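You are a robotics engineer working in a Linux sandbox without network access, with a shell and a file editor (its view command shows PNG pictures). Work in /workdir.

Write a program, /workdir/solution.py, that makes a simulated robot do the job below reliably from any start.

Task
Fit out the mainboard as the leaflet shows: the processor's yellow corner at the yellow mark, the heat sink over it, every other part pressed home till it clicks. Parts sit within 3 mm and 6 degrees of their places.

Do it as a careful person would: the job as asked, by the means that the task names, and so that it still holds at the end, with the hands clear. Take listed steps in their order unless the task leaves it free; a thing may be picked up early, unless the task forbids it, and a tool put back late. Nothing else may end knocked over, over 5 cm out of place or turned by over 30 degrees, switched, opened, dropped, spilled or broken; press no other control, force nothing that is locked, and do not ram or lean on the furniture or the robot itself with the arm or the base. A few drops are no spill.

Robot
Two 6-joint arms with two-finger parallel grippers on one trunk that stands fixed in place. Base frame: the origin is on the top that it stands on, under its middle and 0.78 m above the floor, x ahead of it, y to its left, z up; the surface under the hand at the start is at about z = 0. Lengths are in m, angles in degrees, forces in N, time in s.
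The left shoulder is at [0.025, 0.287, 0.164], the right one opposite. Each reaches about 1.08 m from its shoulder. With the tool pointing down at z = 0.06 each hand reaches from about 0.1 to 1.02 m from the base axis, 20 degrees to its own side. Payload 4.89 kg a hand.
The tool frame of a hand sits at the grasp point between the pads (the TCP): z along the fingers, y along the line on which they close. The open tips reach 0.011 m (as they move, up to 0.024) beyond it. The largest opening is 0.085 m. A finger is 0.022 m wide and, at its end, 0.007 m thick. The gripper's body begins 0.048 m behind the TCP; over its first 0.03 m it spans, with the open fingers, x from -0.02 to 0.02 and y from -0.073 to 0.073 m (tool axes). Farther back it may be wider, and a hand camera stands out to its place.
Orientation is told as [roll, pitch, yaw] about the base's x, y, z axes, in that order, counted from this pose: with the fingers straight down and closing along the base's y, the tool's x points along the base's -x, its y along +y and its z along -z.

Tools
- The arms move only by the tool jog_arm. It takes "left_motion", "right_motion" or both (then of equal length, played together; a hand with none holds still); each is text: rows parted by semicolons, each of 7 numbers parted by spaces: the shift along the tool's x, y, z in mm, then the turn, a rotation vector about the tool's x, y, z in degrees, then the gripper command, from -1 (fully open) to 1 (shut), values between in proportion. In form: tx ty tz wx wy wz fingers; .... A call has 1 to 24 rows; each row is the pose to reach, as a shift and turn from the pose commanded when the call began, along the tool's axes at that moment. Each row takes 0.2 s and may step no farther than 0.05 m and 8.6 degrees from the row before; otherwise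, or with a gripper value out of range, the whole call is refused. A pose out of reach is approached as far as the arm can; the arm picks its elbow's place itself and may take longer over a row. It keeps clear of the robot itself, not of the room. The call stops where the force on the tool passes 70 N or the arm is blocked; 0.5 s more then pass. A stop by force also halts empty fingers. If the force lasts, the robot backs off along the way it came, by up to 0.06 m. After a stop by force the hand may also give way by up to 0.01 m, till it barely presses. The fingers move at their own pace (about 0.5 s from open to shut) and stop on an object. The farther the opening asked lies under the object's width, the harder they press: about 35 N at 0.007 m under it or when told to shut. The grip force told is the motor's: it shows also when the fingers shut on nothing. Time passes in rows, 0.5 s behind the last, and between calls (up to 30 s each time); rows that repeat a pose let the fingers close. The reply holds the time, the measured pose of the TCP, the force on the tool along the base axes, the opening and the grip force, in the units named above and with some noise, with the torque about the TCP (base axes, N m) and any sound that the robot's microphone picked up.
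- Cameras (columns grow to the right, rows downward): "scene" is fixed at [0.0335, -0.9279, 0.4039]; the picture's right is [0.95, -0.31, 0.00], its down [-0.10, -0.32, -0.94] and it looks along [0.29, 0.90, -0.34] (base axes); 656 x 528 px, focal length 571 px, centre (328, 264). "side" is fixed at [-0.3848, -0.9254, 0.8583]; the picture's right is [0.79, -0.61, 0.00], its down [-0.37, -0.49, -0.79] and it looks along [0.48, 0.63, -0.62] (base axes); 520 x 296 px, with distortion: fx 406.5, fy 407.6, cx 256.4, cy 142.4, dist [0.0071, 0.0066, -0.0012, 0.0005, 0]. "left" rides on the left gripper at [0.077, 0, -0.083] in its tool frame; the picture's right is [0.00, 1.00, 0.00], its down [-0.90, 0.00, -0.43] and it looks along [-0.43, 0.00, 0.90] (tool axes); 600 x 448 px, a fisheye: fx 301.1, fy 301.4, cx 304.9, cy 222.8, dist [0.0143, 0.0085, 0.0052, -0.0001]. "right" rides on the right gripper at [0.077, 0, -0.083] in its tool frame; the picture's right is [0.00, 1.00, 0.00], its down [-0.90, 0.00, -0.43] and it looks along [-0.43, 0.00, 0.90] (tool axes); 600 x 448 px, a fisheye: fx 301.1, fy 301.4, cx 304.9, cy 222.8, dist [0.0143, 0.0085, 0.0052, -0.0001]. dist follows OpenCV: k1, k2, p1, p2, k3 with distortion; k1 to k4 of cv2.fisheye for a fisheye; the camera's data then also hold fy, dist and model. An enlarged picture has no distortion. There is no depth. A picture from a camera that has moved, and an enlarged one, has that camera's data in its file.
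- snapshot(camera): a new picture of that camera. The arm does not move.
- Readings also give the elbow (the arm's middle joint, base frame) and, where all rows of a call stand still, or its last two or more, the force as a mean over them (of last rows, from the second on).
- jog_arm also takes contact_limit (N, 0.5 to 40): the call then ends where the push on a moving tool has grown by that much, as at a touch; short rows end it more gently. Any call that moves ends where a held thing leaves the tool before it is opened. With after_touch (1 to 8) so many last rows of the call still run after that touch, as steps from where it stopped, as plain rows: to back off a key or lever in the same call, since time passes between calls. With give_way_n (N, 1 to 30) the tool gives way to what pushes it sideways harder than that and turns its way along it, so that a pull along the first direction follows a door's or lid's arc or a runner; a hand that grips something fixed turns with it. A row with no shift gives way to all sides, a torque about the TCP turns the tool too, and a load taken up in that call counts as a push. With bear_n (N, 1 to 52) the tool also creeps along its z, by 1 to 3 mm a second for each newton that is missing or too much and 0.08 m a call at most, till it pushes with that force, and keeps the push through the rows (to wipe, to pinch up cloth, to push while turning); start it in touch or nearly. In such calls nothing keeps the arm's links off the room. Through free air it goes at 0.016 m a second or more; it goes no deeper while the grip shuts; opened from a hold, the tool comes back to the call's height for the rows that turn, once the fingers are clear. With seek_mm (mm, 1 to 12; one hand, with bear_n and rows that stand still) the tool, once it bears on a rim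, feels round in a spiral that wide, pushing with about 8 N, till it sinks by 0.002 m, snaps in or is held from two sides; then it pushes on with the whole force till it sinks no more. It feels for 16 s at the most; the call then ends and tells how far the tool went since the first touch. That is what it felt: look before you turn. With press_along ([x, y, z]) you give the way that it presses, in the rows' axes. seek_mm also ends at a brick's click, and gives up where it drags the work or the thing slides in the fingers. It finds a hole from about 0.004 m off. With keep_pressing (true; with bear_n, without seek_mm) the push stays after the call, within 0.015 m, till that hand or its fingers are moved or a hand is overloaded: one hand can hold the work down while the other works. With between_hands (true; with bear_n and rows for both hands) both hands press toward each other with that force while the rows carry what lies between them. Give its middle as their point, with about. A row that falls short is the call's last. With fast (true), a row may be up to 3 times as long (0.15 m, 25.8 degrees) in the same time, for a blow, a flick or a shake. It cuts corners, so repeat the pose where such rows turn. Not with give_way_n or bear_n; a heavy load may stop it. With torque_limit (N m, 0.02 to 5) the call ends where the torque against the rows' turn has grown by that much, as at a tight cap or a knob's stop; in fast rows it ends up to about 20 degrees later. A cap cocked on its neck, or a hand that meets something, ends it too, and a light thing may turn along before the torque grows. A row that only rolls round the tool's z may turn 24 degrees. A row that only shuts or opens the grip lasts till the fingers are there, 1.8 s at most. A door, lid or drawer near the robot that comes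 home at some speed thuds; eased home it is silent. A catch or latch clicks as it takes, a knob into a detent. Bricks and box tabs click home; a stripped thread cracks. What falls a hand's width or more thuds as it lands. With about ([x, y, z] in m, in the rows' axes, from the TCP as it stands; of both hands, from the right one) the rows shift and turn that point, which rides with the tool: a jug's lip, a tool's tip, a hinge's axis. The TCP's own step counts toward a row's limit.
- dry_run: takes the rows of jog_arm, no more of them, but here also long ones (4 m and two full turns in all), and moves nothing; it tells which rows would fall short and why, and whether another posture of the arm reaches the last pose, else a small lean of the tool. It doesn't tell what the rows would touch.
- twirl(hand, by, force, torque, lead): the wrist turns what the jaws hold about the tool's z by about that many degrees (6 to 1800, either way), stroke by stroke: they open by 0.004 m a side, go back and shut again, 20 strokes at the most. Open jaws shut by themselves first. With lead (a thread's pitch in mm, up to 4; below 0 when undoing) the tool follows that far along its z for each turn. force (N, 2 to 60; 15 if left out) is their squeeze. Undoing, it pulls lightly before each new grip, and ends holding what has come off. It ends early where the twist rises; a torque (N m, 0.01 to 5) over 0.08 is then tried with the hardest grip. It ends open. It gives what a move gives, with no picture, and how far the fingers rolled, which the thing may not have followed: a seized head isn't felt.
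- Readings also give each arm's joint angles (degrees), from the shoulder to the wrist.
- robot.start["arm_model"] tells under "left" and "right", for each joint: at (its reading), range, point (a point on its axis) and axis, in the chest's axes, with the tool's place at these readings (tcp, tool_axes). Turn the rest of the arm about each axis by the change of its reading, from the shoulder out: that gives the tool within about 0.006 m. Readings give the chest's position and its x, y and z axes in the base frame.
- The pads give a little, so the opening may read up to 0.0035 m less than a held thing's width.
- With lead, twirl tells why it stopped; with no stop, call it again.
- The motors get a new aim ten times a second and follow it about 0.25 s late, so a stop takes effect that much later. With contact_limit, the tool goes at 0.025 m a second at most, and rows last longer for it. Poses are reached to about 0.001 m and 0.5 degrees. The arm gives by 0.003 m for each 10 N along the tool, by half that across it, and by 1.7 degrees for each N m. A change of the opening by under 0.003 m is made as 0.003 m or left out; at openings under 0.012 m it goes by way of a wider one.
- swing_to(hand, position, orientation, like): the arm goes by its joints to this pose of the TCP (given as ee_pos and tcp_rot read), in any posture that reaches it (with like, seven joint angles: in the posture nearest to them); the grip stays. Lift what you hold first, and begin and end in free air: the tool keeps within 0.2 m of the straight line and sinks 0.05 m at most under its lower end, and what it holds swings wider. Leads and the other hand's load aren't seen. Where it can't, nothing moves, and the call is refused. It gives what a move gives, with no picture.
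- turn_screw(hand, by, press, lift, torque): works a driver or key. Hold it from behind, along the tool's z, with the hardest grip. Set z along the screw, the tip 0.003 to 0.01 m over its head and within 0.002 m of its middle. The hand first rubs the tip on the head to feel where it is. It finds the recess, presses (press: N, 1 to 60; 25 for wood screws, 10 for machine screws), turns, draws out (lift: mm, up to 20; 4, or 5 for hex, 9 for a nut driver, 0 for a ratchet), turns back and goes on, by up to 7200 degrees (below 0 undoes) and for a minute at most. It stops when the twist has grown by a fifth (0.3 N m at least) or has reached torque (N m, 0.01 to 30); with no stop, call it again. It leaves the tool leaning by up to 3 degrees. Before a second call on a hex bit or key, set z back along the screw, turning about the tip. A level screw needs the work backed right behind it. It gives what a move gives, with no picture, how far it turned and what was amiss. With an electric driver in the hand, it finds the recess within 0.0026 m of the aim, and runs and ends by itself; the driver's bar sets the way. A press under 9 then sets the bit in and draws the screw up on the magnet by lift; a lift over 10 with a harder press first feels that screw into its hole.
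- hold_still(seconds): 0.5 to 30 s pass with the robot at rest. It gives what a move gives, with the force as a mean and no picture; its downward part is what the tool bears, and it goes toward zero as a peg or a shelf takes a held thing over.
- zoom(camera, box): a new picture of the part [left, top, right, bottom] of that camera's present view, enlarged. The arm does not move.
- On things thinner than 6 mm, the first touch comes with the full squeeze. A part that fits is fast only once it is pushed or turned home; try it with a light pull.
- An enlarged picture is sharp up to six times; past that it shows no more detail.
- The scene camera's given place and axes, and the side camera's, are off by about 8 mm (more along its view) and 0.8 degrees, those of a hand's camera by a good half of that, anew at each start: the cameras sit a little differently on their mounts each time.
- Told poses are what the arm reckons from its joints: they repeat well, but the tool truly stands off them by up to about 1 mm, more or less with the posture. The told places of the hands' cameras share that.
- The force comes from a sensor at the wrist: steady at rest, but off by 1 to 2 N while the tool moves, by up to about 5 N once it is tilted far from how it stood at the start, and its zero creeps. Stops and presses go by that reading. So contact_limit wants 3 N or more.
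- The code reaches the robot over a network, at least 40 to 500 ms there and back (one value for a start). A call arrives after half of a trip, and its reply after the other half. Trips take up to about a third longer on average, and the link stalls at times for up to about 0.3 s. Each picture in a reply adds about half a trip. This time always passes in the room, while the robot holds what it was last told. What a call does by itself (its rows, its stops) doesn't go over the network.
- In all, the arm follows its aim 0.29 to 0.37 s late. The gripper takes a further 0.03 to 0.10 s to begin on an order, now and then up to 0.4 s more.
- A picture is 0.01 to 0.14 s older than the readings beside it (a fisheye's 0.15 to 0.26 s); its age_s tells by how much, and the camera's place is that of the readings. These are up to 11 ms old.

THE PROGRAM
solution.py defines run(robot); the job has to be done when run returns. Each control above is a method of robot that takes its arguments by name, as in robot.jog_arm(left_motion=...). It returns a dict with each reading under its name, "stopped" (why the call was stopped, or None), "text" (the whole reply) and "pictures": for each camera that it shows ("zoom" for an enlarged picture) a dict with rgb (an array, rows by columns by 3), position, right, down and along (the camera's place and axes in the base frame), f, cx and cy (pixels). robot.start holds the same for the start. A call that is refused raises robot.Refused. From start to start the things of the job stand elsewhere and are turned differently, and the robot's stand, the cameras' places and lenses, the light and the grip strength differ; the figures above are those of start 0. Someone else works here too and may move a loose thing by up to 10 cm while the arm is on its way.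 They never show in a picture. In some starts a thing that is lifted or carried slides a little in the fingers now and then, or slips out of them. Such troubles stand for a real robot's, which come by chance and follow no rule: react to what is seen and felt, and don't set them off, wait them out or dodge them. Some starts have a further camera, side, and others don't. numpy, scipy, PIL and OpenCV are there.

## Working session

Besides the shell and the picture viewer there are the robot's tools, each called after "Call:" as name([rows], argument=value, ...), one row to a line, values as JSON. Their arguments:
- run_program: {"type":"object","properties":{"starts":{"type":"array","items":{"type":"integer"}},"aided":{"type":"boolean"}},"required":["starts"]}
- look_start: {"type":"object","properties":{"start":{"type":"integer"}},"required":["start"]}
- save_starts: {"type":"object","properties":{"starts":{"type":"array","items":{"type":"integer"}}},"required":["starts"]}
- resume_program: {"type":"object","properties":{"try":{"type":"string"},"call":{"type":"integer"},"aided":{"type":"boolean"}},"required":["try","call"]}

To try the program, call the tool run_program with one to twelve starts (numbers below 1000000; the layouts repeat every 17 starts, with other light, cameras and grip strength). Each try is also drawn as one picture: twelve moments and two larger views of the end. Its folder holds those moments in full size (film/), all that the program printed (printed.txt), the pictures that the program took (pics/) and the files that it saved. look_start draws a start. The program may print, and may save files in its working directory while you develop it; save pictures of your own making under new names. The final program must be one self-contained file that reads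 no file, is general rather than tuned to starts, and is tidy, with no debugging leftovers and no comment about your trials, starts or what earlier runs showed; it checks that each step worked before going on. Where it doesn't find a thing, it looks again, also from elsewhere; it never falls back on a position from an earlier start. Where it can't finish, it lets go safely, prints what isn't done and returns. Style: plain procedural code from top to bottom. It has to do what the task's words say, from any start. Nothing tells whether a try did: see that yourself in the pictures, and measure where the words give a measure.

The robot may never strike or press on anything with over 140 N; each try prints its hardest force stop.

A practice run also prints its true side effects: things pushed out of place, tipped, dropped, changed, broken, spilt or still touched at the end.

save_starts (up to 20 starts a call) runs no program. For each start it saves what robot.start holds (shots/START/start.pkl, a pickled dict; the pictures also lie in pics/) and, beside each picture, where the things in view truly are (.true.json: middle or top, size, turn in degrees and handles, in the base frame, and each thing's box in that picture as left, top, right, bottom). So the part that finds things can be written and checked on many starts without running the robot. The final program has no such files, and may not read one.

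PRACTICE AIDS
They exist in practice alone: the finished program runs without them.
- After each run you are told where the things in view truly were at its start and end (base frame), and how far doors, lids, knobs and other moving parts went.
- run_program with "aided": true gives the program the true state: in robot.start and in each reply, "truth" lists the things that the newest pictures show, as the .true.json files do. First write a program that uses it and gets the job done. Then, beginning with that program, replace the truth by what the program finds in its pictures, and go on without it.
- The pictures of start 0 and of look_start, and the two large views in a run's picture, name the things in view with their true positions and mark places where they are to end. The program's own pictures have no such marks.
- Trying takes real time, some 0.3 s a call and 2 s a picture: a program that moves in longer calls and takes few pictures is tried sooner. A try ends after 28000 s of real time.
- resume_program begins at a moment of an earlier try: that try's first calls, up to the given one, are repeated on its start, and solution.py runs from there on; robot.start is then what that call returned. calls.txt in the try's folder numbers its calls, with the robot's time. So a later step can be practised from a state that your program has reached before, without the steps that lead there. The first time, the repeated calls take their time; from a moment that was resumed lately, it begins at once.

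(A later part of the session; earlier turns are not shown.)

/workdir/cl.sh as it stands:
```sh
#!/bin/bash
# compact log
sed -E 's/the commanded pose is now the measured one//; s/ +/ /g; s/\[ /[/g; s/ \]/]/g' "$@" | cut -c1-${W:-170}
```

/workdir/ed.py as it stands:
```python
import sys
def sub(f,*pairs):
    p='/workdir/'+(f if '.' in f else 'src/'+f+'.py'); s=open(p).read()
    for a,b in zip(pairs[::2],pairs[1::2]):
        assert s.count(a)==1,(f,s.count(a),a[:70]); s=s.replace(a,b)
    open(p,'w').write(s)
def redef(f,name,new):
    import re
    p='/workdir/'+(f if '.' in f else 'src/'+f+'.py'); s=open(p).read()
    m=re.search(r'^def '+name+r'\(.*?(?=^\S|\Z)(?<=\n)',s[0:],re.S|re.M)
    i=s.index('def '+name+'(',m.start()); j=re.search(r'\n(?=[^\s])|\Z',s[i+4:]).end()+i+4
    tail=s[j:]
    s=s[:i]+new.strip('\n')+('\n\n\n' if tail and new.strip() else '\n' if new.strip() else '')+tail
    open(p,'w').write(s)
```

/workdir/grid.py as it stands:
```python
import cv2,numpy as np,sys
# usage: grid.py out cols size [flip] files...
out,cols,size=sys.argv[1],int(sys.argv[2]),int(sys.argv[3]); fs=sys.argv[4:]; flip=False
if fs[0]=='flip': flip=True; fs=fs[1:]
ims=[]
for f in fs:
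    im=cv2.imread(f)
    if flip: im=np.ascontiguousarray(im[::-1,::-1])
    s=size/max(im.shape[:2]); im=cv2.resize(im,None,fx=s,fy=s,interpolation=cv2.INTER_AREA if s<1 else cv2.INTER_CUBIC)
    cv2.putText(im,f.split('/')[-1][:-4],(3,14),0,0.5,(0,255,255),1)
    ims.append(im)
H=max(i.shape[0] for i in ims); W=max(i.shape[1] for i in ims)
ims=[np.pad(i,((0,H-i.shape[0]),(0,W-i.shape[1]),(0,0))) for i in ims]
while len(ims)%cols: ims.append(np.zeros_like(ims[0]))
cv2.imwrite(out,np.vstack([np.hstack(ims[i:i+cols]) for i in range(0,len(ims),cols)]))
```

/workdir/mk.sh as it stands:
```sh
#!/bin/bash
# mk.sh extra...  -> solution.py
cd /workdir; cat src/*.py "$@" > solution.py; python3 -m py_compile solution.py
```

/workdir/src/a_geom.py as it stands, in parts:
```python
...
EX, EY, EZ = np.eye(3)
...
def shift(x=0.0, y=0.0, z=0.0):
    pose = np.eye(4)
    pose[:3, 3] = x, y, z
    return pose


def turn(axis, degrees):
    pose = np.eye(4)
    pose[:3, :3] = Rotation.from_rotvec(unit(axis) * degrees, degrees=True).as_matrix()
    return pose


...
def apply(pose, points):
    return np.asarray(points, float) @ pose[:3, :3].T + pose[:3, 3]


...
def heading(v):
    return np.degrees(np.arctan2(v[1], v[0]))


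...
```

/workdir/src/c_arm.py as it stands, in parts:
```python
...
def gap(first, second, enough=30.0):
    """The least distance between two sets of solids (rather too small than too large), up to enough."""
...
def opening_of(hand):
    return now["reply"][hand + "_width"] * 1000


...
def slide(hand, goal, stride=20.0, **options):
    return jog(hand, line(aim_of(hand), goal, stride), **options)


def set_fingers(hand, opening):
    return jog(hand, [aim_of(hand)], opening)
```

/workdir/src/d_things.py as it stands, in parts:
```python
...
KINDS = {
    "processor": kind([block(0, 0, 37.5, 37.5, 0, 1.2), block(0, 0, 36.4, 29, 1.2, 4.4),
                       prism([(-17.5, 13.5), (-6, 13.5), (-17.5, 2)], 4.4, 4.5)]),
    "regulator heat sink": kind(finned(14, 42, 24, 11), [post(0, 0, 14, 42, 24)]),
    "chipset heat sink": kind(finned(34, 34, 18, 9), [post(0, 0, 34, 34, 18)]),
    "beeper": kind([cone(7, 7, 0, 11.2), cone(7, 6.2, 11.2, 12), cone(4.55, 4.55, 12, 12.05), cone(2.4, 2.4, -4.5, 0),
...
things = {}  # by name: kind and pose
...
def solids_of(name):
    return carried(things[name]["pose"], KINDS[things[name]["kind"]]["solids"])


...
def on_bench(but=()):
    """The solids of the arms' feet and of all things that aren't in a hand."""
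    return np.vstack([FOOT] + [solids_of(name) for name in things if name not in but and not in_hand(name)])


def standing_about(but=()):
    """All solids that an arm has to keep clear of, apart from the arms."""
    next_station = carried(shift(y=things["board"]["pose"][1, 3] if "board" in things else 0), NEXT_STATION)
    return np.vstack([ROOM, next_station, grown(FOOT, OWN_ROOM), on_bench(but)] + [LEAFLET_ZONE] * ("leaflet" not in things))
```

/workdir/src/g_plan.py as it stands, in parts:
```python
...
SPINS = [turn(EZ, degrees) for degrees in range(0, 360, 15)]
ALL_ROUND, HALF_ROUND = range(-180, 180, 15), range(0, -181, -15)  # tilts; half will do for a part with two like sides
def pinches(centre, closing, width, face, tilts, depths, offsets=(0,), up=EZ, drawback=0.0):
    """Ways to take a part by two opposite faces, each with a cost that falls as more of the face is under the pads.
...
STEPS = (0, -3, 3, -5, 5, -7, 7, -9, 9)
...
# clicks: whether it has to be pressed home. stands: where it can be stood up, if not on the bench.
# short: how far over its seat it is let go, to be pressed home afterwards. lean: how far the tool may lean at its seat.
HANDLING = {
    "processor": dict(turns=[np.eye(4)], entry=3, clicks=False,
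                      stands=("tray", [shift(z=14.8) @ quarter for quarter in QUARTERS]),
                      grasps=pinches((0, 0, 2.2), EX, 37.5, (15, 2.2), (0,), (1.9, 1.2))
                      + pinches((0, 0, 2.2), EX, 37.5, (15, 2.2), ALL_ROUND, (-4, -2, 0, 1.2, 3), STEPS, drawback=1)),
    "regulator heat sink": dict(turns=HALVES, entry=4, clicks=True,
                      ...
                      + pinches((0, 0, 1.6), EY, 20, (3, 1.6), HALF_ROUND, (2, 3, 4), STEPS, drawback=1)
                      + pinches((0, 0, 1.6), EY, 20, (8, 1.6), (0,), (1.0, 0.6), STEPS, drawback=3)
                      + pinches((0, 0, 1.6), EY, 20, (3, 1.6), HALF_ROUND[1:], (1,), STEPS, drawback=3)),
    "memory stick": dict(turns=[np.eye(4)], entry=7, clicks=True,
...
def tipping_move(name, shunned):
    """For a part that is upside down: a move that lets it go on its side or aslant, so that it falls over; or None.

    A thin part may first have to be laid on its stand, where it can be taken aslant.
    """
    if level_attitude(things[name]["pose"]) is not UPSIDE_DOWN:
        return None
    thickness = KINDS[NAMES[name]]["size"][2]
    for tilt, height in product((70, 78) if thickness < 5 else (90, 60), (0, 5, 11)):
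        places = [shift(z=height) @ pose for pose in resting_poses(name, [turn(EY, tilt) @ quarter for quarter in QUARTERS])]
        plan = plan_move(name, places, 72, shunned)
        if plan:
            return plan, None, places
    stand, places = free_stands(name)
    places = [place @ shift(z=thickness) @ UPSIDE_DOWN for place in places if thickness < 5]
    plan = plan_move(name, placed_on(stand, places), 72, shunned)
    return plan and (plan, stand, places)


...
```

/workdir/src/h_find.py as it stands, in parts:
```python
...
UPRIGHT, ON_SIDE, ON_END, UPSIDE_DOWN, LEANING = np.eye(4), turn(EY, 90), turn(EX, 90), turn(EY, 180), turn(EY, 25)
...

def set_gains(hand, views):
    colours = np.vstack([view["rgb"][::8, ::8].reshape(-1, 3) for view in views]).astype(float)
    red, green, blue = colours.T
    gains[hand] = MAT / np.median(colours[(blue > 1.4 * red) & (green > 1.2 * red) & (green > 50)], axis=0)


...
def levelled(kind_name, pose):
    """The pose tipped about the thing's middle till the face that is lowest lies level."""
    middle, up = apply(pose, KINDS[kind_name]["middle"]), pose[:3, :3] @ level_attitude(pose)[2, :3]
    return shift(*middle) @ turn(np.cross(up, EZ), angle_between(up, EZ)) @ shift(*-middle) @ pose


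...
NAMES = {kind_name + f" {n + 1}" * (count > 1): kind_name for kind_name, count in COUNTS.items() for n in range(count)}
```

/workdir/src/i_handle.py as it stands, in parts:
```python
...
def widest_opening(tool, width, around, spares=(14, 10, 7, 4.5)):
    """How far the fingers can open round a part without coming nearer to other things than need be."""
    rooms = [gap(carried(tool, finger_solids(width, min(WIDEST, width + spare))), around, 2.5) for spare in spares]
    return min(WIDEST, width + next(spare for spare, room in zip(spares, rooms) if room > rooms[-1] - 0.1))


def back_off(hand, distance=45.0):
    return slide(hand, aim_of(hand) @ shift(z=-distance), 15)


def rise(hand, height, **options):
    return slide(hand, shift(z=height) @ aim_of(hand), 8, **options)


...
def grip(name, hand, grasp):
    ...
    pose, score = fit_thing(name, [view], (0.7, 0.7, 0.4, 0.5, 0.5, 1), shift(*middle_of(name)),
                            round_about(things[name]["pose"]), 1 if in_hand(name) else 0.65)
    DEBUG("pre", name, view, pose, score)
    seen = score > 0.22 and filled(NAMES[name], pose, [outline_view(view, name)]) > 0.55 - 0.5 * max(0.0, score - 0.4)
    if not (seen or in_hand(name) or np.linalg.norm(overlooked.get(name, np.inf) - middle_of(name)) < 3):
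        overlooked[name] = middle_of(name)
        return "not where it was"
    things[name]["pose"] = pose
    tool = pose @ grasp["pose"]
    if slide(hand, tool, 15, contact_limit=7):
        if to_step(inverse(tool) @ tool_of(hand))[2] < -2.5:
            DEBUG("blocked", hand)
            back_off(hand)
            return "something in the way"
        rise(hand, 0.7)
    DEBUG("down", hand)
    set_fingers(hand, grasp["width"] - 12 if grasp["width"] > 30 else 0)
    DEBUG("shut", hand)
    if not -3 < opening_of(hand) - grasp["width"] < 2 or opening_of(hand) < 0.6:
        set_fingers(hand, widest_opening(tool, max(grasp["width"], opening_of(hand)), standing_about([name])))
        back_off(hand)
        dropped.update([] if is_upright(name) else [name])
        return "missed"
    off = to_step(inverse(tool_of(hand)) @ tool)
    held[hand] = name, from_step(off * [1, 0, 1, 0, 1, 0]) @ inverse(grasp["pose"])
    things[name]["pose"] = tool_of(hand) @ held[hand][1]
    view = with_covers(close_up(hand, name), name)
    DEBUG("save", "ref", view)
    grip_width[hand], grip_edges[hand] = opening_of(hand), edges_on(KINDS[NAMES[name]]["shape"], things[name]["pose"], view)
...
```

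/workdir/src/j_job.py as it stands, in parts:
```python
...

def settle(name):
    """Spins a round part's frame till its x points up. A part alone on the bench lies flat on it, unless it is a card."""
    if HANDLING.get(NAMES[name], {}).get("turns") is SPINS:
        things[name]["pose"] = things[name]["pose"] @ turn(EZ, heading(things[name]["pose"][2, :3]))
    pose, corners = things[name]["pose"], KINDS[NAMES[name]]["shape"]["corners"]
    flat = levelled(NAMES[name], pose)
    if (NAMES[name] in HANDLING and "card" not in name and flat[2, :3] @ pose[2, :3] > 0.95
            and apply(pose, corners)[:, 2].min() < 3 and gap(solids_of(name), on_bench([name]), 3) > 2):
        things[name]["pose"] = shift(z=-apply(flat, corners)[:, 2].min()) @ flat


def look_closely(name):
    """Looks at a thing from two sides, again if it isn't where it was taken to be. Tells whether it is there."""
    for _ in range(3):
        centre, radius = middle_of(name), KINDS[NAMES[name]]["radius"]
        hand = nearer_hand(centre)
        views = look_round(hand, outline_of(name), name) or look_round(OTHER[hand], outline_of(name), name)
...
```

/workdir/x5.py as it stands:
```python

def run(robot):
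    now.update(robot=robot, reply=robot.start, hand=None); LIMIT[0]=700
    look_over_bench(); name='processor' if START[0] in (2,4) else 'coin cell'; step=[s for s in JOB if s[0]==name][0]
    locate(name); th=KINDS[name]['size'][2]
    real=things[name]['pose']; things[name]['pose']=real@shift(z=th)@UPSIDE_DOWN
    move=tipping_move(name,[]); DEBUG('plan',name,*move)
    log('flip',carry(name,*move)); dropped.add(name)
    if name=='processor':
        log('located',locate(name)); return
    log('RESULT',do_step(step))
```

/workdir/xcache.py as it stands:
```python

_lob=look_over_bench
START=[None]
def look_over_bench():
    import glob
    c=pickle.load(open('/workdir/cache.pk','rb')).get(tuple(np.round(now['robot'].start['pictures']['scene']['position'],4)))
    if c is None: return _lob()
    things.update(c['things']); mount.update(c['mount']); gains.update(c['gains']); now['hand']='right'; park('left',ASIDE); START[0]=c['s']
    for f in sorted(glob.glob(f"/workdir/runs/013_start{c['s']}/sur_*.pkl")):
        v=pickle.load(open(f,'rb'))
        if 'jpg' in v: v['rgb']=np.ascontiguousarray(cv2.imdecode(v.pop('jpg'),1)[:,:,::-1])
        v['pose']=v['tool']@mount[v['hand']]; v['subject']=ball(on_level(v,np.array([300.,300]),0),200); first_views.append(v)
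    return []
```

```bash
cd /workdir; for s in 0 3 6 2 4; do echo "## $s"; cat runs/036_start$s/log.txt | ./cl.sh | sed -e 's/before TRUE.*//' | cut -c1-150 | grep -E "close_|PLAN|TROUBLE|blocked|no move|flip|RESULT|failed|search|nudge|press|located" | head -40; done; python3 grid.py /tmp/g.png 4 380 runs/036_start[24]/*_close_processor[ab].jpg; ls runs/036_start[24]/*_close_processor[ab].jpg
```

```text
## 0
[10] 001_close_coincell 2 [1.8, 1.8, 1.8] at [288.9 -271.9 16.4] up [-0. -0. 1.] x [0.99 0.14 0.] TRUE- [0.1 -0.1 0.6] tilt 0
[10] == PLAN coin cell right (1, -120, 0) cost 4.79 to None [209. -254. 14. 27. 66. -39.] cpu 6
[43] flip None
[50] 005_close_coincell 2 [1.17, 1.17, 1.16] at [203.4 -248.7 1.7] up [-0. 0. -1.] x [-0.99 0.11 0.] TRUE- [-0.4 -0.3 0.3] tilt 180
[58] 006_close_coincell 2 [1.25, 1.18, 1.17] at [203.5 -249. 1.5] up [0. 0. -1.] x [-0.99 0.17 0.] TRUE- [-0.5 -0. 0.5] tilt 180
[58] == PLAN coin cell left (1, -180, 1) cost 7.50 to tray [0. -58. 18. -127. 127. 0.] cpu 26
[97] note TROUBLE coin cell missed
[116] 008_close_coincell 2 [1.23, 1.15, 1.15] at [203.1 -249.3 1.5] up [0. 0. -1.] x [0.62 -0.78 -0.] TRUE- [-0.1 0.3 0.5] tilt 180
[116] == PLAN coin cell left (1, -180, 0) cost 7.50 to tray [0. -58. 18. 127. 127. -0.] cpu 43
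[156] note TROUBLE coin cell missed
[175] 010_close_coincell 2 [1.32, 1.18, 1.17] at [202.7 -249.4 1.9] up [0. 0. -1.] x [-0.62 0.79 0.] TRUE- [0.3 -0.6 0.1] tilt 180
[175] == PLAN coin cell left (1, -180, 1) cost 7.50 to tray [0. -58. 18. -127. 127. 0.] cpu 61
[215] note TROUBLE coin cell missed
[234] 012_close_coincell 2 [1.16, 1.16, 1.14] at [201.5 -250.8 2.2] up [0.13 0.1 -0.99] x [0.78 -0.63 0.04] TRUE- [0.5 -0.2 -0.2] tilt 180
[234] == PLAN coin cell left (1, -180, 0) cost 7.50 to tray [0. -58. 18. 127. 127. -0.] cpu 77
[274] note TROUBLE coin cell missed
[293] 014_close_coincell 2 [1.17, 1.13, 1.11] at [203.9 -249.4 2.7] up [-0. 0. -1.] x [-0.51 0.86 0.]
[293] note no move coin cell
[315] 015_close_regulator1 2 [1.21, 1.14, 1.14] at [334.9 -263.1 15.] up [1. -0.05 -0.] x [0. 0. -1.]
[315] == PLAN regulator heat sink 1 right (1, -90, 0) cost 1.39 to None [152. -38. 7. -35. 85. 35.] cpu 96
[342] 019_close_regulator1 2 [1.16, 1.16, 1.09] at [159.7 -29.9 7.] up [0.71 0.7 0.] x [0. 0. -1.]
[351] 020_close_coincell 2 [1.35, 1.21, 1.19] at [204.3 -249.7 1.4] up [0. 0. -1.] x [-0.07 1. 0.]
[351] == PLAN coin cell right (1, -165, 0) cost 7.78 to tray [0. -58. 18. 0. 180. 0.] cpu 117
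[391] 025_close_coincell 2 [1.48, 1.33, 1.32] at [287.9 -272.6 16.5] up [-0. 0. -1.] x [-1. -0.02 0.] TRUE- [0.1 -0.4 0.5] tilt 180
[391] == PLAN coin cell right (1, -120, 0) cost 5.18 to None [209. -254. 14. 27. 66. -39.] cpu 126
[431] 029_close_coincell 2 [1.47, 1.46, 1.35] at [205.1 -247.6 1.6] up [-0. -0. 1.] x [-0.98 0.2 -0.] TRUE- [-0.1 -0.4 0.4] tilt 0
[431] == PLAN coin cell left (1, 0, 0) cost 6.11 to tray [0. -58. 15. 0. 0. -45.] cpu 141
[492] 034_close_coincell 2 [1.87, 1.86, 1.86] at [288.4 -272.5 16.3] up [0. -0. 1.] x [0.98 0.19 -0.] TRUE- [-0.4 -0.5 0.7] tilt 0
[492] == PLAN coin cell right (1, -30, 1) cost 4.06 to board [-129. -26. 17. 0. 0. 180.] cpu 147
[529] press [265.7 -26.4 43.7] F [-5.7 -0.8 31.9] w 0.0 heard: snap 
[537] RESULT True
## 3
[12] 001_close_coincell 2 [1.56, 1.56, 1.56] at [279. -330. 16.4] up [0. -0. 1.] x [1. 0.09 -0.] TRUE- [1. 0. 0.6] tilt 0
[12] == PLAN coin cell right (1, -120, 0) cost 4.79 to None [534. -131. 14. -27. 66. 39.] cpu 6
[44] flip None
[52] 005_close_coincell 2 [1.32, 1.32, 1.27] at [529.1 -136.8 2.] up [0. -0. -1.] x [0.88 0.47 -0.] TRUE- [-0.1 -0.2 0.] tilt 180
[58] 006_close_coincell 2 [1.51, 1.5, 1.36] at [529.2 -136.9 1.2] up [-0. -0. -1.] x [0.38 -0.93 -0.] TRUE- [-0.2 -0.1 0.8] tilt 180
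[58] == PLAN coin cell left (1, -180, 1) cost 7.50 to tray [0. -58. 18. -180. 0. 0.] cpu 30
[96] note TROUBLE coin cell missed
[108] 008_close_coincell 2 [1.49, 1.3, 1.27] at [529.4 -137. 1.6] up [-0. 0. -1.] x [0.95 -0.31 -0.] TRUE- [-0.4 0. 0.4] tilt 180
[108] == PLAN coin cell left (1, -180, 0) cost 7.50 to tray [0. -58. 18. 0. 180. 0.] cpu 51
[146] note TROUBLE coin cell missed
[158] 010_close_coincell 2 [1.4, 1.24, 1.22] at [529.3 -145. 1.1] up [-0. 0. -1.] x [-0.99 0.12 0.] TRUE- [-0.3 0. 0.9] tilt 180
[158] == PLAN coin cell left (1, -180, 1) cost 7.50 to tray [0. -58. 18. -180. 0. 0.] cpu 72
[199] note TROUBLE coin cell missed
[211] 012_close_coincell 2 [1.15, 0.93, 0.92] at [532.1 -139.1 -0.8] up [-0. -0. -1.] x [0.93 -0.37 -0.] TRUE- [-1.1 -0.9 2.8] tilt 180
[211] == PLAN coin cell left (1, -180, 0) cost 7.50 to tray [0. -58. 18. 0. 180. 0.] cpu 92
[248] note TROUBLE coin cell missed
[260] 014_close_coincell 2 [0.0, 0.0, 0.0] at [532.3 -139.3 1.7] up [0. -0. -1.] x [-0.97 0.24 -0.] TRUE- [-14.3 64.3 0.3] tilt 180
[260] note searching coin cell 0
[271] 019_close_coincell 4 [1.0, 1.0, 0.97] at [515.8 -75.1 4.] up [-0.05 -0.01 -1.] x [0.99 0.16 -0.06] TRUE- [2.2 0.1 -2.] tilt 180
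[279] 020_close_coincell 2 [1.5, 1.29, 1.26] at [517.8 -75.6 2.] up [-0. -0. -1.] x [0.98 0.2 -0.] TRUE- [0.2 0.6 -0.] tilt 180
[279] note no move coin cell
[308] 021_close_processor 2 [1.47, 1.46, 1.46] at [279.4 -272.5 17.1] up [0. -0. 1.] x [1. 0. -0.] TRUE- [0.6 0.5 -0.1] tilt 0
[308] == PLAN processor left (0, 0, 0) cost 2.03 to None [160. -30. 0. 0. 0. 0.] cpu 123
[348] 025_close_processor 2 [1.34, 1.34, 1.23] at [160.9 -30. 2.3] up [0. 0. 1.] x [1. 0. -0.] TRUE- [-0.9 0. -0.3] tilt 0
[356] 026_close_coincell 2 [1.43, 1.23, 1.2] at [519. -75. 1.5] up [-0. -0. -1.] x [-0.47 -0.88 0.] TRUE- [-1. 0. 0.5] tilt 180
[356] == PLAN coin cell left (1, -165, 0) cost 7.78 to tray [0. -58. 18. 69. 166. -0.] cpu 147
[388] note TROUBLE coin cell missed
[394] 028_close_coincell 2 [1.53, 1.33, 1.22] at [512.4 -78.4 1.8] up [-0. 0. -1.] x [-0.94 0.35 0.] TRUE- [-1.4 -0.6 0.2] tilt 180
[394] == PLAN coin cell left (1, -165, 1) cost 7.78 to tray [0. -58. 18. -180. 0. 0.] cpu 169
[426] note TROUBLE coin cell missed
[431] 030_close_coincell 2 [1.52, 1.31, 1.27] at [509.2 -72.7 1.7] up [-0. -0. -1.] x [0.76 0.65 -0.] TRUE- [-1.2 -0.3 0.3] tilt 180
[431] == PLAN coin cell right (1, -165, 0) cost 7.78 to tray [0. -58. 18. 0. 180. 0.] cpu 192
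[474] blocked [508.9 -74.2 28.2] F [0. -0.1 0.7] w 24.4 touch 
[476] note TROUBLE coin cell something in the way
[481] 032_close_coincell 2 [1.5, 1.49, 1.33] at [508.2 -72.8 1.1] up [-0. -0. -1.] x [0.47 -0.88 0.] TRUE- [-0.2 -0.2 0.9] tilt 180
[481] == PLAN coin cell right (1, -165, 1) cost 7.78 to tray [0. -58. 18. -69. 166. 0.] cpu 215
[530] 037_close_coincell 2 [1.44, 1.29, 1.24] at [279.6 -329.5 16.] up [0. 0. -1.] x [-0.7 -0.71 -0.] TRUE- [0.4 -0.5 1.] tilt 180
[530] == PLAN coin cell right (1, -135, 1) cost 4.72 to None [185. -203. 20. 54. 54. -78.] cpu 225
[571] 041_close_coincell 2 [1.26, 1.26, 1.2] at [184.9 -194.9 1.6] up [-0. 0. 1.] x [-1. 0.08 -0.] TRUE- [0.1 -0.1 0.4] tilt 0
[578] 042_close_coincell 2 [1.48, 1.48, 1.48] at [185.2 -195. 1.6] up [0. 0. 1.] x [-0.94 -0.33 0.] TRUE- [-0.2 0. 0.4] tilt 0
## 6
[13] 001_close_coincell 2 [1.69, 1.67, 1.67] at [245. -347.4 16.4] up [0. -0. 1.] x [0.99 0.11 -0.] TRUE- [0. 0.4 0.6] tilt 0
[13] == PLAN coin cell right (1, -120, 0) cost 5.18 to None [411. -479. 14. 80. 33. -114.] cpu 6
[46] flip None
[52] 005_close_coincell 2 [1.31, 1.3, 1.26] at [416.9 -472.8 0.9] up [-0.01 0. -1.] x [-0.43 0.9 0.]
[52] note no move coin cell
[72] 006_close_processor 2 [1.68, 1.68, 1.68] at [242.9 -289. 17.1] up [0. -0. 1.] x [1. 0.04 -0.]
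[72] == PLAN processor left (0, 0, 0) cost 2.03 to None [410. 170. 0. 0. 0. 45.] cpu 23
[117] 010_close_processor 2 [1.37, 1.26, 1.26] at [410. 169.6 2.2] up [0. -0. 1.] x [0.71 0.71 -0.]
[134] 011_close_coincell 2 [1.39, 1.38, 1.24] at [416.8 -472.7 0.8] up [-0. 0. -1.] x [-1. 0.06 0.]
[134] == PLAN coin cell left (1, -165, 0) cost 7.78 to tray [0. -58. 18. -127. 127. 0.] cpu 40
[173] note TROUBLE coin cell missed
[193] 013_close_coincell 2 [1.48, 1.25, 1.22] at [414.7 -473.7 0.5] up [0. 0. -1.] x [-0.1 -0.99 -0.] TRUE- [0.3 0.7 1.5] tilt 180
[193] == PLAN coin cell left (1, -165, 1) cost 7.78 to tray [0. -58. 18. -127. 127. 0.] cpu 56
[232] note TROUBLE coin cell missed
[251] 015_close_coincell 2 [1.43, 1.28, 1.18] at [421.7 -475.9 1.] up [-0. 0. -1.] x [0.41 -0.91 -0.]
[251] == PLAN coin cell left (1, -165, 0) cost 7.78 to tray [0. -58. 18. -127. 127. 0.] cpu 70
[290] note TROUBLE coin cell missed
[310] 017_close_coincell 2 [1.48, 1.3, 1.19] at [428.5 -476.5 1.4] up [-0. 0. -1.] x [0.27 -0.96 -0.] TRUE- [0.5 0.5 0.6] tilt 180
[310] == PLAN coin cell left (1, -165, 1) cost 7.78 to tray [0. -58. 18. -127. 127. 0.] cpu 87
[349] note TROUBLE coin cell missed
[369] 019_close_coincell 2 [1.43, 1.28, 1.2] at [435.8 -477.4 1.2] up [-0. 0. -1.] x [0.39 -0.92 -0.]
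[369] note no move coin cell
[389] 020_close_coincell 2 [1.48, 1.46, 1.33] at [435.9 -477.6 0.9] up [-0. 0. -1.] x [-0.37 0.93 0.]
[389] == PLAN coin cell right (1, -135, 1) cost 5.89 to None [412. -380. 20. -103. 0. 147.] cpu 110
[412] note TROUBLE coin cell missed
[419] 022_close_coincell 2 [1.47, 1.28, 1.27] at [435. -481.1 0.5] up [0. 0. -1.] x [-0.19 -0.98 -0.] TRUE- [1. 0.1 1.5] tilt 180
[419] == PLAN coin cell right (1, -120, 0) cost 5.87 to None [559. -354. 20. 27. 66. -39.] cpu 118
[459] 026_close_coincell 2 [1.47, 1.45, 1.36] at [554.2 -347.7 1.2] up [-0. -0. 1.] x [-0.5 -0.86 -0.] TRUE- [-0.2 -0.3 0.8] tilt 0
[466] 027_close_coincell 2 [1.46, 1.44, 1.33] at [554.1 -347.9 0.7] up [0. 0. 1.] x [-0.47 0.88 0.] TRUE- [-0.1 -0.1 1.3] tilt 0
[466] note no move coin cell
[500] 028_close_coincell 2 [1.55, 1.45, 1.41] at [554.2 -348. 0.4] up [-0. -0. 1.] x [-0.99 -0.17 -0.] TRUE- [-0.2 0. 1.6] tilt 0
[500] == PLAN coin cell right (1, -15, 1) cost 7.78 to board [-129. -26. 17. 0. 0. 180.] cpu 538
[540] press [215.7 -76. 43.2] F [-4.7 -2. 31.5] w 0.0 heard: snap 
[549] RESULT True
## 2
[11] 001_close_processor 2 [1.67, 1.67, 1.67] at [280.4 -222.2 17.1] up [0. -0. 1.] x [1. 0. -0.] TRUE- [-0.4 0.2 -0.1] tilt 0
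[11] == PLAN processor right (0, -135, 1) cost 3.62 to None [160. -103. 18. 70. -0. -0.] cpu 2
[38] flip None
[45] 005_close_processor 2 [1.09, 1.09, 1.09] at [160.2 -91.3 2.4] up [-0. -0. -1.] x [1. 0. -0.] TRUE- [-0.2 0.3 -0.4] tilt 180
[52] 006_close_processor 2 [1.27, 1.27, 1.14] at [160.3 -91.5 1.9] up [-0. -0. -1.] x [1. 0.01 -0.] TRUE- [-0.3 0.5 0.1] tilt 180
[52] located True
## 4
[10] 001_close_processor 2 [1.64, 1.64, 1.64] at [279.9 -222.3 17.1] up [-0. -0. 1.] x [1. -0. 0.] TRUE- [0.1 0.3 -0.1] tilt 0
[10] == PLAN processor right (0, -135, 1) cost 3.62 to None [185. -178. 18. 70. -0. -0.] cpu 2
[36] flip None
[42] 005_close_processor 2 [1.05, 1.05, 1.05] at [185.1 -165.8 2.5] up [-0. 0. -1.] x [1. -0.02 -0.] TRUE- [-0.1 0.8 -0.5] tilt 180
[49] 006_close_processor 2 [1.28, 1.27, 1.15] at [185. -165.5 2.3] up [0. -0. -1.] x [1. -0.02 0.] TRUE- [-0. 0.5 -0.3] tilt 180
[49] located True
runs/036_start2/001_close_processora.jpg
runs/036_start2/001_close_processorb.jpg
runs/036_start2/005_close_processora.jpg
runs/036_start2/005_close_processorb.jpg
runs/036_start2/006_close_processora.jpg
runs/036_start2/006_close_processorb.jpg
runs/036_start4/001_close_processora.jpg
runs/036_start4/001_close_processorb.jpg
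runs/036_start4/005_close_processora.jpg
runs/036_start4/005_close_processorb.jpg
runs/036_start4/006_close_processora.jpg
runs/036_start4/006_close_processorb.jpg
```

View /tmp/g.png

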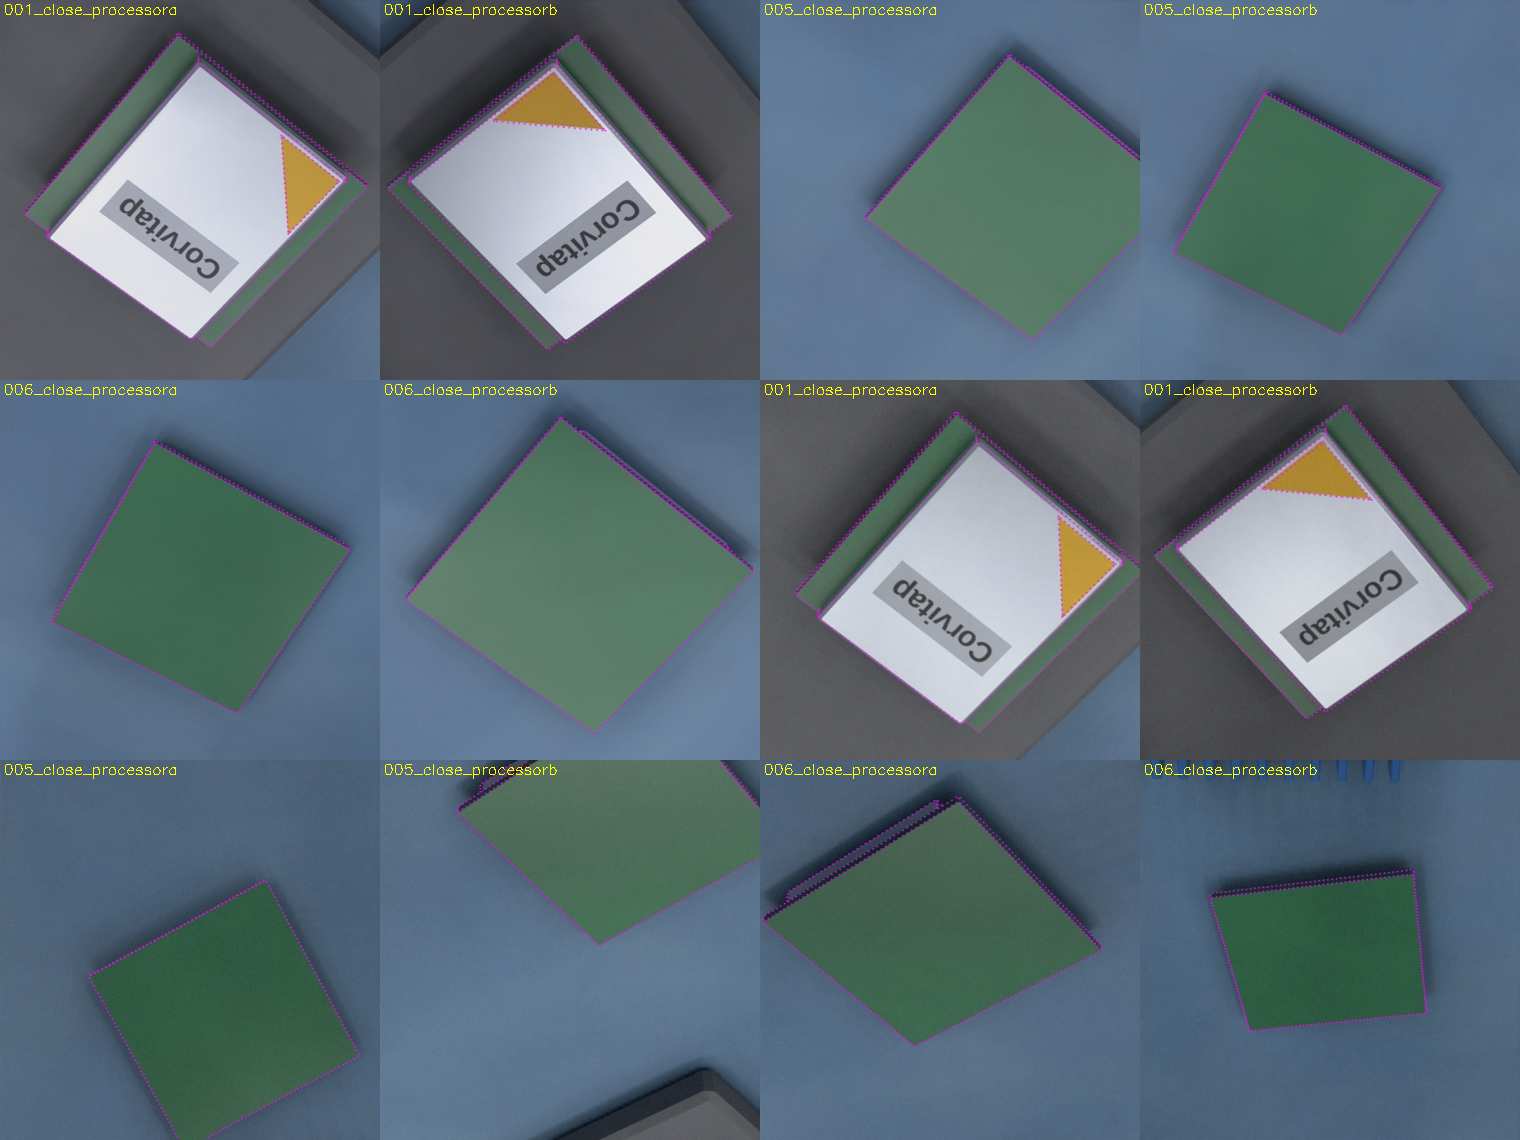

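```bash
cd /workdir && for s in 0 3 6; do echo "## $s"; cat runs/036_start$s/log.txt | ./cl.sh | sed -e 's/before TRUE.*//' | cut -c1-130 | grep -E "pre_coin|down|shut|PLAN coin" | sed 's/to .*cpu/cpu/; s/moved.*score/sc/' | head -52 | paste - - - - | cut -c1-330; done
```

```text
## 0
[10] == PLAN coin cell right (1, -120, 0) cost 4.79 cpu 6	[23] 002_pre_coincell sc 0.73 TRUE- [0.2 0.7 0.4] tilt 0	[27] down [289.7 -257.8 31.3] F [1.2 0.2 -0.3] w 34.1 	[28] shut [289.7 -257.8 31.3] F [1.2 0.1 -0.6] w 19.6 
[58] == PLAN coin cell left (1, -180, 1) cost 7.50 cpu 26	[89] 007_pre_coincell sc 0.90 TRUE- [-0.8 0. 0.4] tilt 180	[93] down [203. -249.4 24.7] F [0.4 -0.4 0.5] w 34.1 	[94] shut [203. -249.6 26.6] F [-0.7 0.2 5.1] w 0.0 
[116] == PLAN coin cell left (1, -180, 0) cost 7.50 cpu 43	[148] 009_pre_coincell sc 0.64 TRUE- [0.1 0.3 0.4] tilt 180	[152] down [202.1 -249.2 24.4] F [-0.7 0.2 0.] w 34.1 	[153] shut [202.2 -249.4 26.9] F [-0.7 0.3 5.9] w 0.0 
[175] == PLAN coin cell left (1, -180, 1) cost 7.50 cpu 61	[207] 011_pre_coincell sc 0.88 TRUE- [0.3 -0.4 0.5] tilt 180	[211] down [204.3 -250.4 24.5] F [0.1 -0.3 0.1] w 34.1 	[212] shut [204.1 -250.9 26.6] F [-1.2 0.1 6.6] w 0.0 
[234] == PLAN coin cell left (1, -180, 0) cost 7.50 cpu 77	[265] 013_pre_coincell sc 0.90 TRUE- [0.1 -0.2 0.4] tilt 180	[269] down [203.4 -250.7 24.1] F [0.1 0. 0.6] w 34.1 	[270] shut [203.4 -251. 26.6] F [-0.8 0. 6.1] w 0.0 
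[323] down [334.2 -263.1 34.6] F [-0.2 -0.4 -0.1] w 56.1 	[324] shut [334.2 -263.1 34.8] F [0.3 -0.1 1.1] w 42.0 	[351] == PLAN coin cell right (1, -165, 0) cost 7.78 cpu 117	[370] 021_pre_coincell sc 0.89
[374] down [202.7 -250.2 26.] F [0.6 -0.7 0.2] w 34.3 	[375] shut [202.7 -250.2 26.1] F [-0.2 -0.6 0.3] w 19.6 	[391] == PLAN coin cell right (1, -120, 0) cost 5.18 cpu 126	[403] 026_pre_coincell sc 0.92 TRUE- [0. -0.1 0.4] tilt 180
[407] down [304.1 -272.5 32.4] F [1.2 -1.1 -1.7] w 34.3 	[408] shut [304.1 -272.5 32.4] F [1.3 -1.3 -1.6] w 19.6 	[431] == PLAN coin cell left (1, 0, 0) cost 6.11 cpu 141	[459] 030_pre_coincell sc 0.92 TRUE- [-0.7 -0.4 0.4] tilt 0
[463] down [205.6 -247.8 24.4] F [-0.1 -0.3 0.7] w 34.1 	[464] shut [205.7 -247.8 24.3] F [-0.1 -0.5 0.2] w 19.6 	[492] == PLAN coin cell right (1, -30, 1) cost 4.06 cpu 147	[499] 035_pre_coincell sc 0.97 TRUE- [-0.2 -0.4 0.6] tilt 0
[503] down [293. -272.9 39.3] F [0.2 -0.7 -0.9] w 34.3 	[504] shut [293.2 -273. 39.4] F [0.4 -1. -0.1] w 19.6 	[527] shut [266.2 -26.3 45.3] F [-0.8 -0.3 1.8] w 0.0 	
## 3
[12] == PLAN coin cell right (1, -120, 0) cost 4.79 cpu 6	[25] 002_pre_coincell sc 0.74 TRUE- [0.2 0.4 0.5] tilt 0	[29] down [283.7 -315.5 32.] F [1.4 1.2 -2.4] w 34.0 	[30] shut [283.6 -315.5 32.] F [1.8 1.2 -1.9] w 19.6 
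[58] == PLAN coin cell left (1, -180, 1) cost 7.50 cpu 30	[88] 007_pre_coincell sc 0.90 TRUE- [-1.2 -0.8 0.3] tilt 180	[92] down [529.7 -136.4 25.1] F [-0.5 0.3 0.8] w 34.4 	[93] shut [529.8 -136.6 27.] F [-0.9 0.8 5.5] w 0.0 
[108] == PLAN coin cell left (1, -180, 0) cost 7.50 cpu 51	[138] 009_pre_coincell sc 0.92 TRUE- [-2. -0.2 0.5] tilt 180	[142] down [531.6 -136.4 24.5] F [-0.5 0.6 0.4] w 34.0 	[143] shut [531.8 -136.4 26.9] F [-1.3 2.4 7.3] w 0.0 
[158] == PLAN coin cell left (1, -180, 1) cost 7.50 cpu 72	[190] 011_pre_coincell sc 0.92 TRUE- [-1.2 -0.7 0.3] tilt 180	[194] down [530.4 -144.5 25.3] F [-0.2 0.7 0.5] w 34.0 	[196] shut [529.9 -145.5 27.1] F [-1.4 -0.6 5.1] w 0.0 
[211] == PLAN coin cell left (1, -180, 0) cost 7.50 cpu 92	[240] 013_pre_coincell sc 0.92 TRUE- [-1.3 -0.7 0.3] tilt 180	[244] down [534. -138.8 24.1] F [-0.7 0.6 0.6] w 34.0 	[245] shut [533.9 -138.8 24.3] F [-0.7 1.1 0.8] w 0.0 
[329] down [280.8 -272.3 38.] F [-1. 0.6 0.5] w 52.2 	[330] shut [280.8 -272.4 38.4] F [-1. 0.5 1.5] w 36.6 	[356] == PLAN coin cell left (1, -165, 0) cost 7.78 cpu 147	[379] 027_pre_coincell sc 0.93 TRUE- [-0.7 -0.1 0.4] tilt 180
[384] down [517.8 -74.6 25.6] F [-1.2 0.2 0.6] w 34.0 	[385] shut [518.7 -74.8 28.5] F [-0.9 0.8 7.1] w 0.0 	[394] == PLAN coin cell left (1, -165, 1) cost 7.78 cpu 169	[417] 029_pre_coincell sc 0.91 TRUE- [-1.3 -0.7 0.4] tilt 180
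[421] down [512.6 -77.7 26.] F [-0.8 -0.1 -0.3] w 34.0 	[422] shut [512.2 -78.4 28.7] F [-2.2 -0.9 6.8] w 0.0 	[431] == PLAN coin cell right (1, -165, 0) cost 7.78 cpu 192	[470] 031_pre_coincell sc 0.87 TRUE- [-0.5 0.2 0.4] tilt 180
[481] == PLAN coin cell right (1, -165, 1) cost 7.78 cpu 215	[504] 033_pre_coincell sc 0.89 TRUE- [-0.1 0. 0.4] tilt 180	[508] down [509.1 -73.2 25.2] F [0.4 -1.3 0.2] w 34.0 	[509] shut [508.5 -72.4 26.3] F [0.3 -1.3 2.4] w 19.6 
[530] == PLAN coin cell right (1, -135, 1) cost 4.72 cpu 225	[542] 038_pre_coincell sc 0.80 TRUE- [0.5 -0.4 0.9] tilt 180	[546] down [279.5 -320.6 35.5] F [1.3 0.4 -1.4] w 34.4 	[548] shut [279.4 -320.5 35.5] F [1.7 0. -1.7] w 19.6 
[578] == PLAN coin cell left (1, 0, 0) cost 5.76 cpu 242	[607] 043_pre_coincell sc 0.93 TRUE- [-1. 0.9 0.3] tilt 0	[611] down [187.4 -196.1 24.6] F [-0.8 0.5 0.1] w 34.4 	[612] shut [187.4 -196.1 24.5] F [-1.3 0.1 0.1] w 19.6 
[642] == PLAN coin cell right (1, -30, 1) cost 4.06 cpu 247	[649] 048_pre_coincell sc 0.93 TRUE- [0.5 -0. 1.1] tilt 0	[653] down [283.2 -329.3 38.9] F [0.6 -0.9 -1.1] w 34.0 	[654] shut [283.2 -329.3 39.] F [0.6 -0.7 -0.7] w 19.6 
[678] shut [266.1 -75.6 45.4] F [-0.3 0. 0.6] w 0.0 			
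## 6
[13] == PLAN coin cell right (1, -120, 0) cost 5.18 cpu 6	[24] 002_pre_coincell sc 0.74 TRUE- [0.3 0.4 0.6] tilt 0	[28] down [261.5 -348. 31.5] F [-0.8 0.9 -1.4] w 34.0 	[29] shut [261.5 -348. 31.5] F [-0.7 1.1 -1.7] w 20.0 
[95] down [242.5 -289.2 38.3] F [-0.2 0.1 0.3] w 42.0 	[96] shut [242.5 -289.2 38.4] F [0.1 -0.1 0.6] w 36.8 	[134] == PLAN coin cell left (1, -165, 0) cost 7.78 cpu 40	[164] 012_pre_coincell sc 0.89
[168] down [418.7 -473.9 25.2] F [-0.3 -0.2 -0.5] w 34.4 	[169] shut [419.1 -474. 28.6] F [-1. 0.5 5.4] w 0.0 	[193] == PLAN coin cell left (1, -165, 1) cost 7.78 cpu 56	[223] 014_pre_coincell sc 0.77 TRUE- [-0.5 -0.3 0.5] tilt 180
[227] down [416. -472.9 25.] F [-0.4 2.1 2.2] w 34.0 	[228] shut [416. -472.7 27.9] F [-1.5 2.6 6.3] w 0.0 	[251] == PLAN coin cell left (1, -165, 0) cost 7.78 cpu 70	[281] 016_pre_coincell sc 0.83
[286] down [422.9 -477.4 25.6] F [-0.5 0.5 0.] w 34.0 	[287] shut [422.7 -477.8 28.4] F [-1. 0.9 4.2] w 0.0 	[310] == PLAN coin cell left (1, -165, 1) cost 7.78 cpu 87	[341] 018_pre_coincell sc 0.59 TRUE- [-0.1 0.2 0.4] tilt 180
[345] down [430. -477. 25.7] F [-0.2 0. -0.2] w 34.0 	[346] shut [429.6 -477. 28.4] F [-1.6 0.7 4.4] w 0.0 	[389] == PLAN coin cell right (1, -135, 1) cost 5.89 cpu 110	[403] 021_pre_coincell sc 0.86
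[407] down [439.3 -468.3 23.7] F [3.4 -0.6 3.8] w 34.4 	[408] shut [440.5 -467.5 26.9] F [4.1 2.4 12.5] w 0.0 	[419] == PLAN coin cell right (1, -120, 0) cost 5.87 cpu 118	[431] 023_pre_coincell sc 0.88 TRUE- [0.5 0.1 0.5] tilt 180
[435] down [450.7 -477.9 20.2] F [2.1 1.7 1.2] w 34.0 	[437] shut [450.1 -478.6 20.9] F [0.4 0.6 2.5] w 19.6 	[500] == PLAN coin cell right (1, -15, 1) cost 7.78 cpu 538	[509] 029_pre_coincell sc 0.78 TRUE- [-0.1 0. 0.4] tilt 0
[513] down [553.4 -348. 25.6] F [-0.3 1. -0.1] w 34.4 	[514] shut [553.4 -348. 25.4] F [-0.7 0.8 0.] w 20.0 	[538] shut [215.4 -76.2 44.8] F [0.1 0.4 1.6] w 0.0 	
```

```bash
cd /workdir && cat > e1.py <<'EOF'
from ed import *
sub('g_plan','''                      + pinches((0, 0, 1.6), EY, 20, (8, 1.6), (0,), (1.0, 0.6), STEPS, drawback=3)
                      + pinches((0, 0, 1.6), EY, 20, (3, 1.6), HALF_ROUND[1:], (1,), STEPS, drawback=3)),''',
'''                      + [dict(grasp, sink=1.4) for grasp in
                         pinches((0, 0, 1.6), EY, 20, (8, 1.6), (0, -180), (1.0, 0.6), STEPS, drawback=3)
                         + pinches((0, 0, 1.6), EY, 20, (3, 1.6), HALF_ROUND[1:-1], (1,), STEPS, drawback=3)]),''',
'''# short: how far''','''# A grasp with sink is made that much lower, with the finger tips down on the ground, or they would ride up on the part.
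# short: how far''')
sub('i_handle','''    tool = pose @ grasp["pose"]
    if slide(hand, tool, 15, contact_limit=7):''','''    tool, sink = pose @ grasp["pose"], grasp.get("sink", 0)
    if slide(hand, shift(z=-sink) @ tool, 15, contact_limit=7):''','rise(hand, 0.7)','rise(hand, 0.7 - sink / 2)',
'''        set_fingers(hand, widest_opening(tool, max(grasp["width"], opening_of(hand)), standing_about([name])))
''','''        if opening_of(hand) < 0.6:
            back_off(hand, 5)
        set_fingers(hand, widest_opening(tool, max(grasp["width"], opening_of(hand)), standing_about([name])))
''')
redef('j_job','settle','''def settle(name):
    """Spins a round part's frame till its x points up, and lays a part flat where it can't be otherwise.

    That is so for one that is alone on the bench, unless it is a card, and for a thin one that is down on a level face.
    """
    if HANDLING.get(NAMES[name], {}).get("turns") is SPINS:
        things[name]["pose"] = things[name]["pose"] @ turn(EZ, heading(things[name]["pose"][2, :3]))
    pose, corners = things[name]["pose"], KINDS[NAMES[name]]["shape"]["corners"]
    flat = levelled(NAMES[name], pose)
    height = apply(flat, corners)[:, 2].min()
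    floors = [floor for floor in (0, 8, 12) if is_thin(name) and -2 < height - floor < 0.8]
    if apply(pose, corners)[:, 2].min() < 3 and gap(solids_of(name), on_bench([name]), 3) > 2:
        floors = [0]
    if floors and NAMES[name] in HANDLING and "card" not in name and flat[2, :3] @ pose[2, :3] > 0.95:
        things[name]["pose"] = shift(z=floors[0] - height) @ flat
''')
sub('h_find','''def set_gains(''','''def is_thin(name):
    return KINDS[NAMES[name]]["size"][2] < 5


def set_gains(''')
sub('g_plan','''    thickness = KINDS[NAMES[name]]["size"][2]
    for tilt, height in product((70, 78) if thickness < 5 else''','''    for tilt, height in product((70, 78) if is_thin(name) else''',
'''[place @ shift(z=thickness) @ UPSIDE_DOWN for place in places if thickness < 5]''','''[place @ shift(z=KINDS[NAMES[name]]["size"][2]) @ UPSIDE_DOWN for place in places if is_thin(name)]''')
EOF
python3 e1.py; sed -i "/if name=='processor':/,+1d; s/LIMIT\[0\]=700/LIMIT[0]=450/" x5.py; ./mk.sh dbg.py xcache.py x5.py
```

```text
(no output)
```

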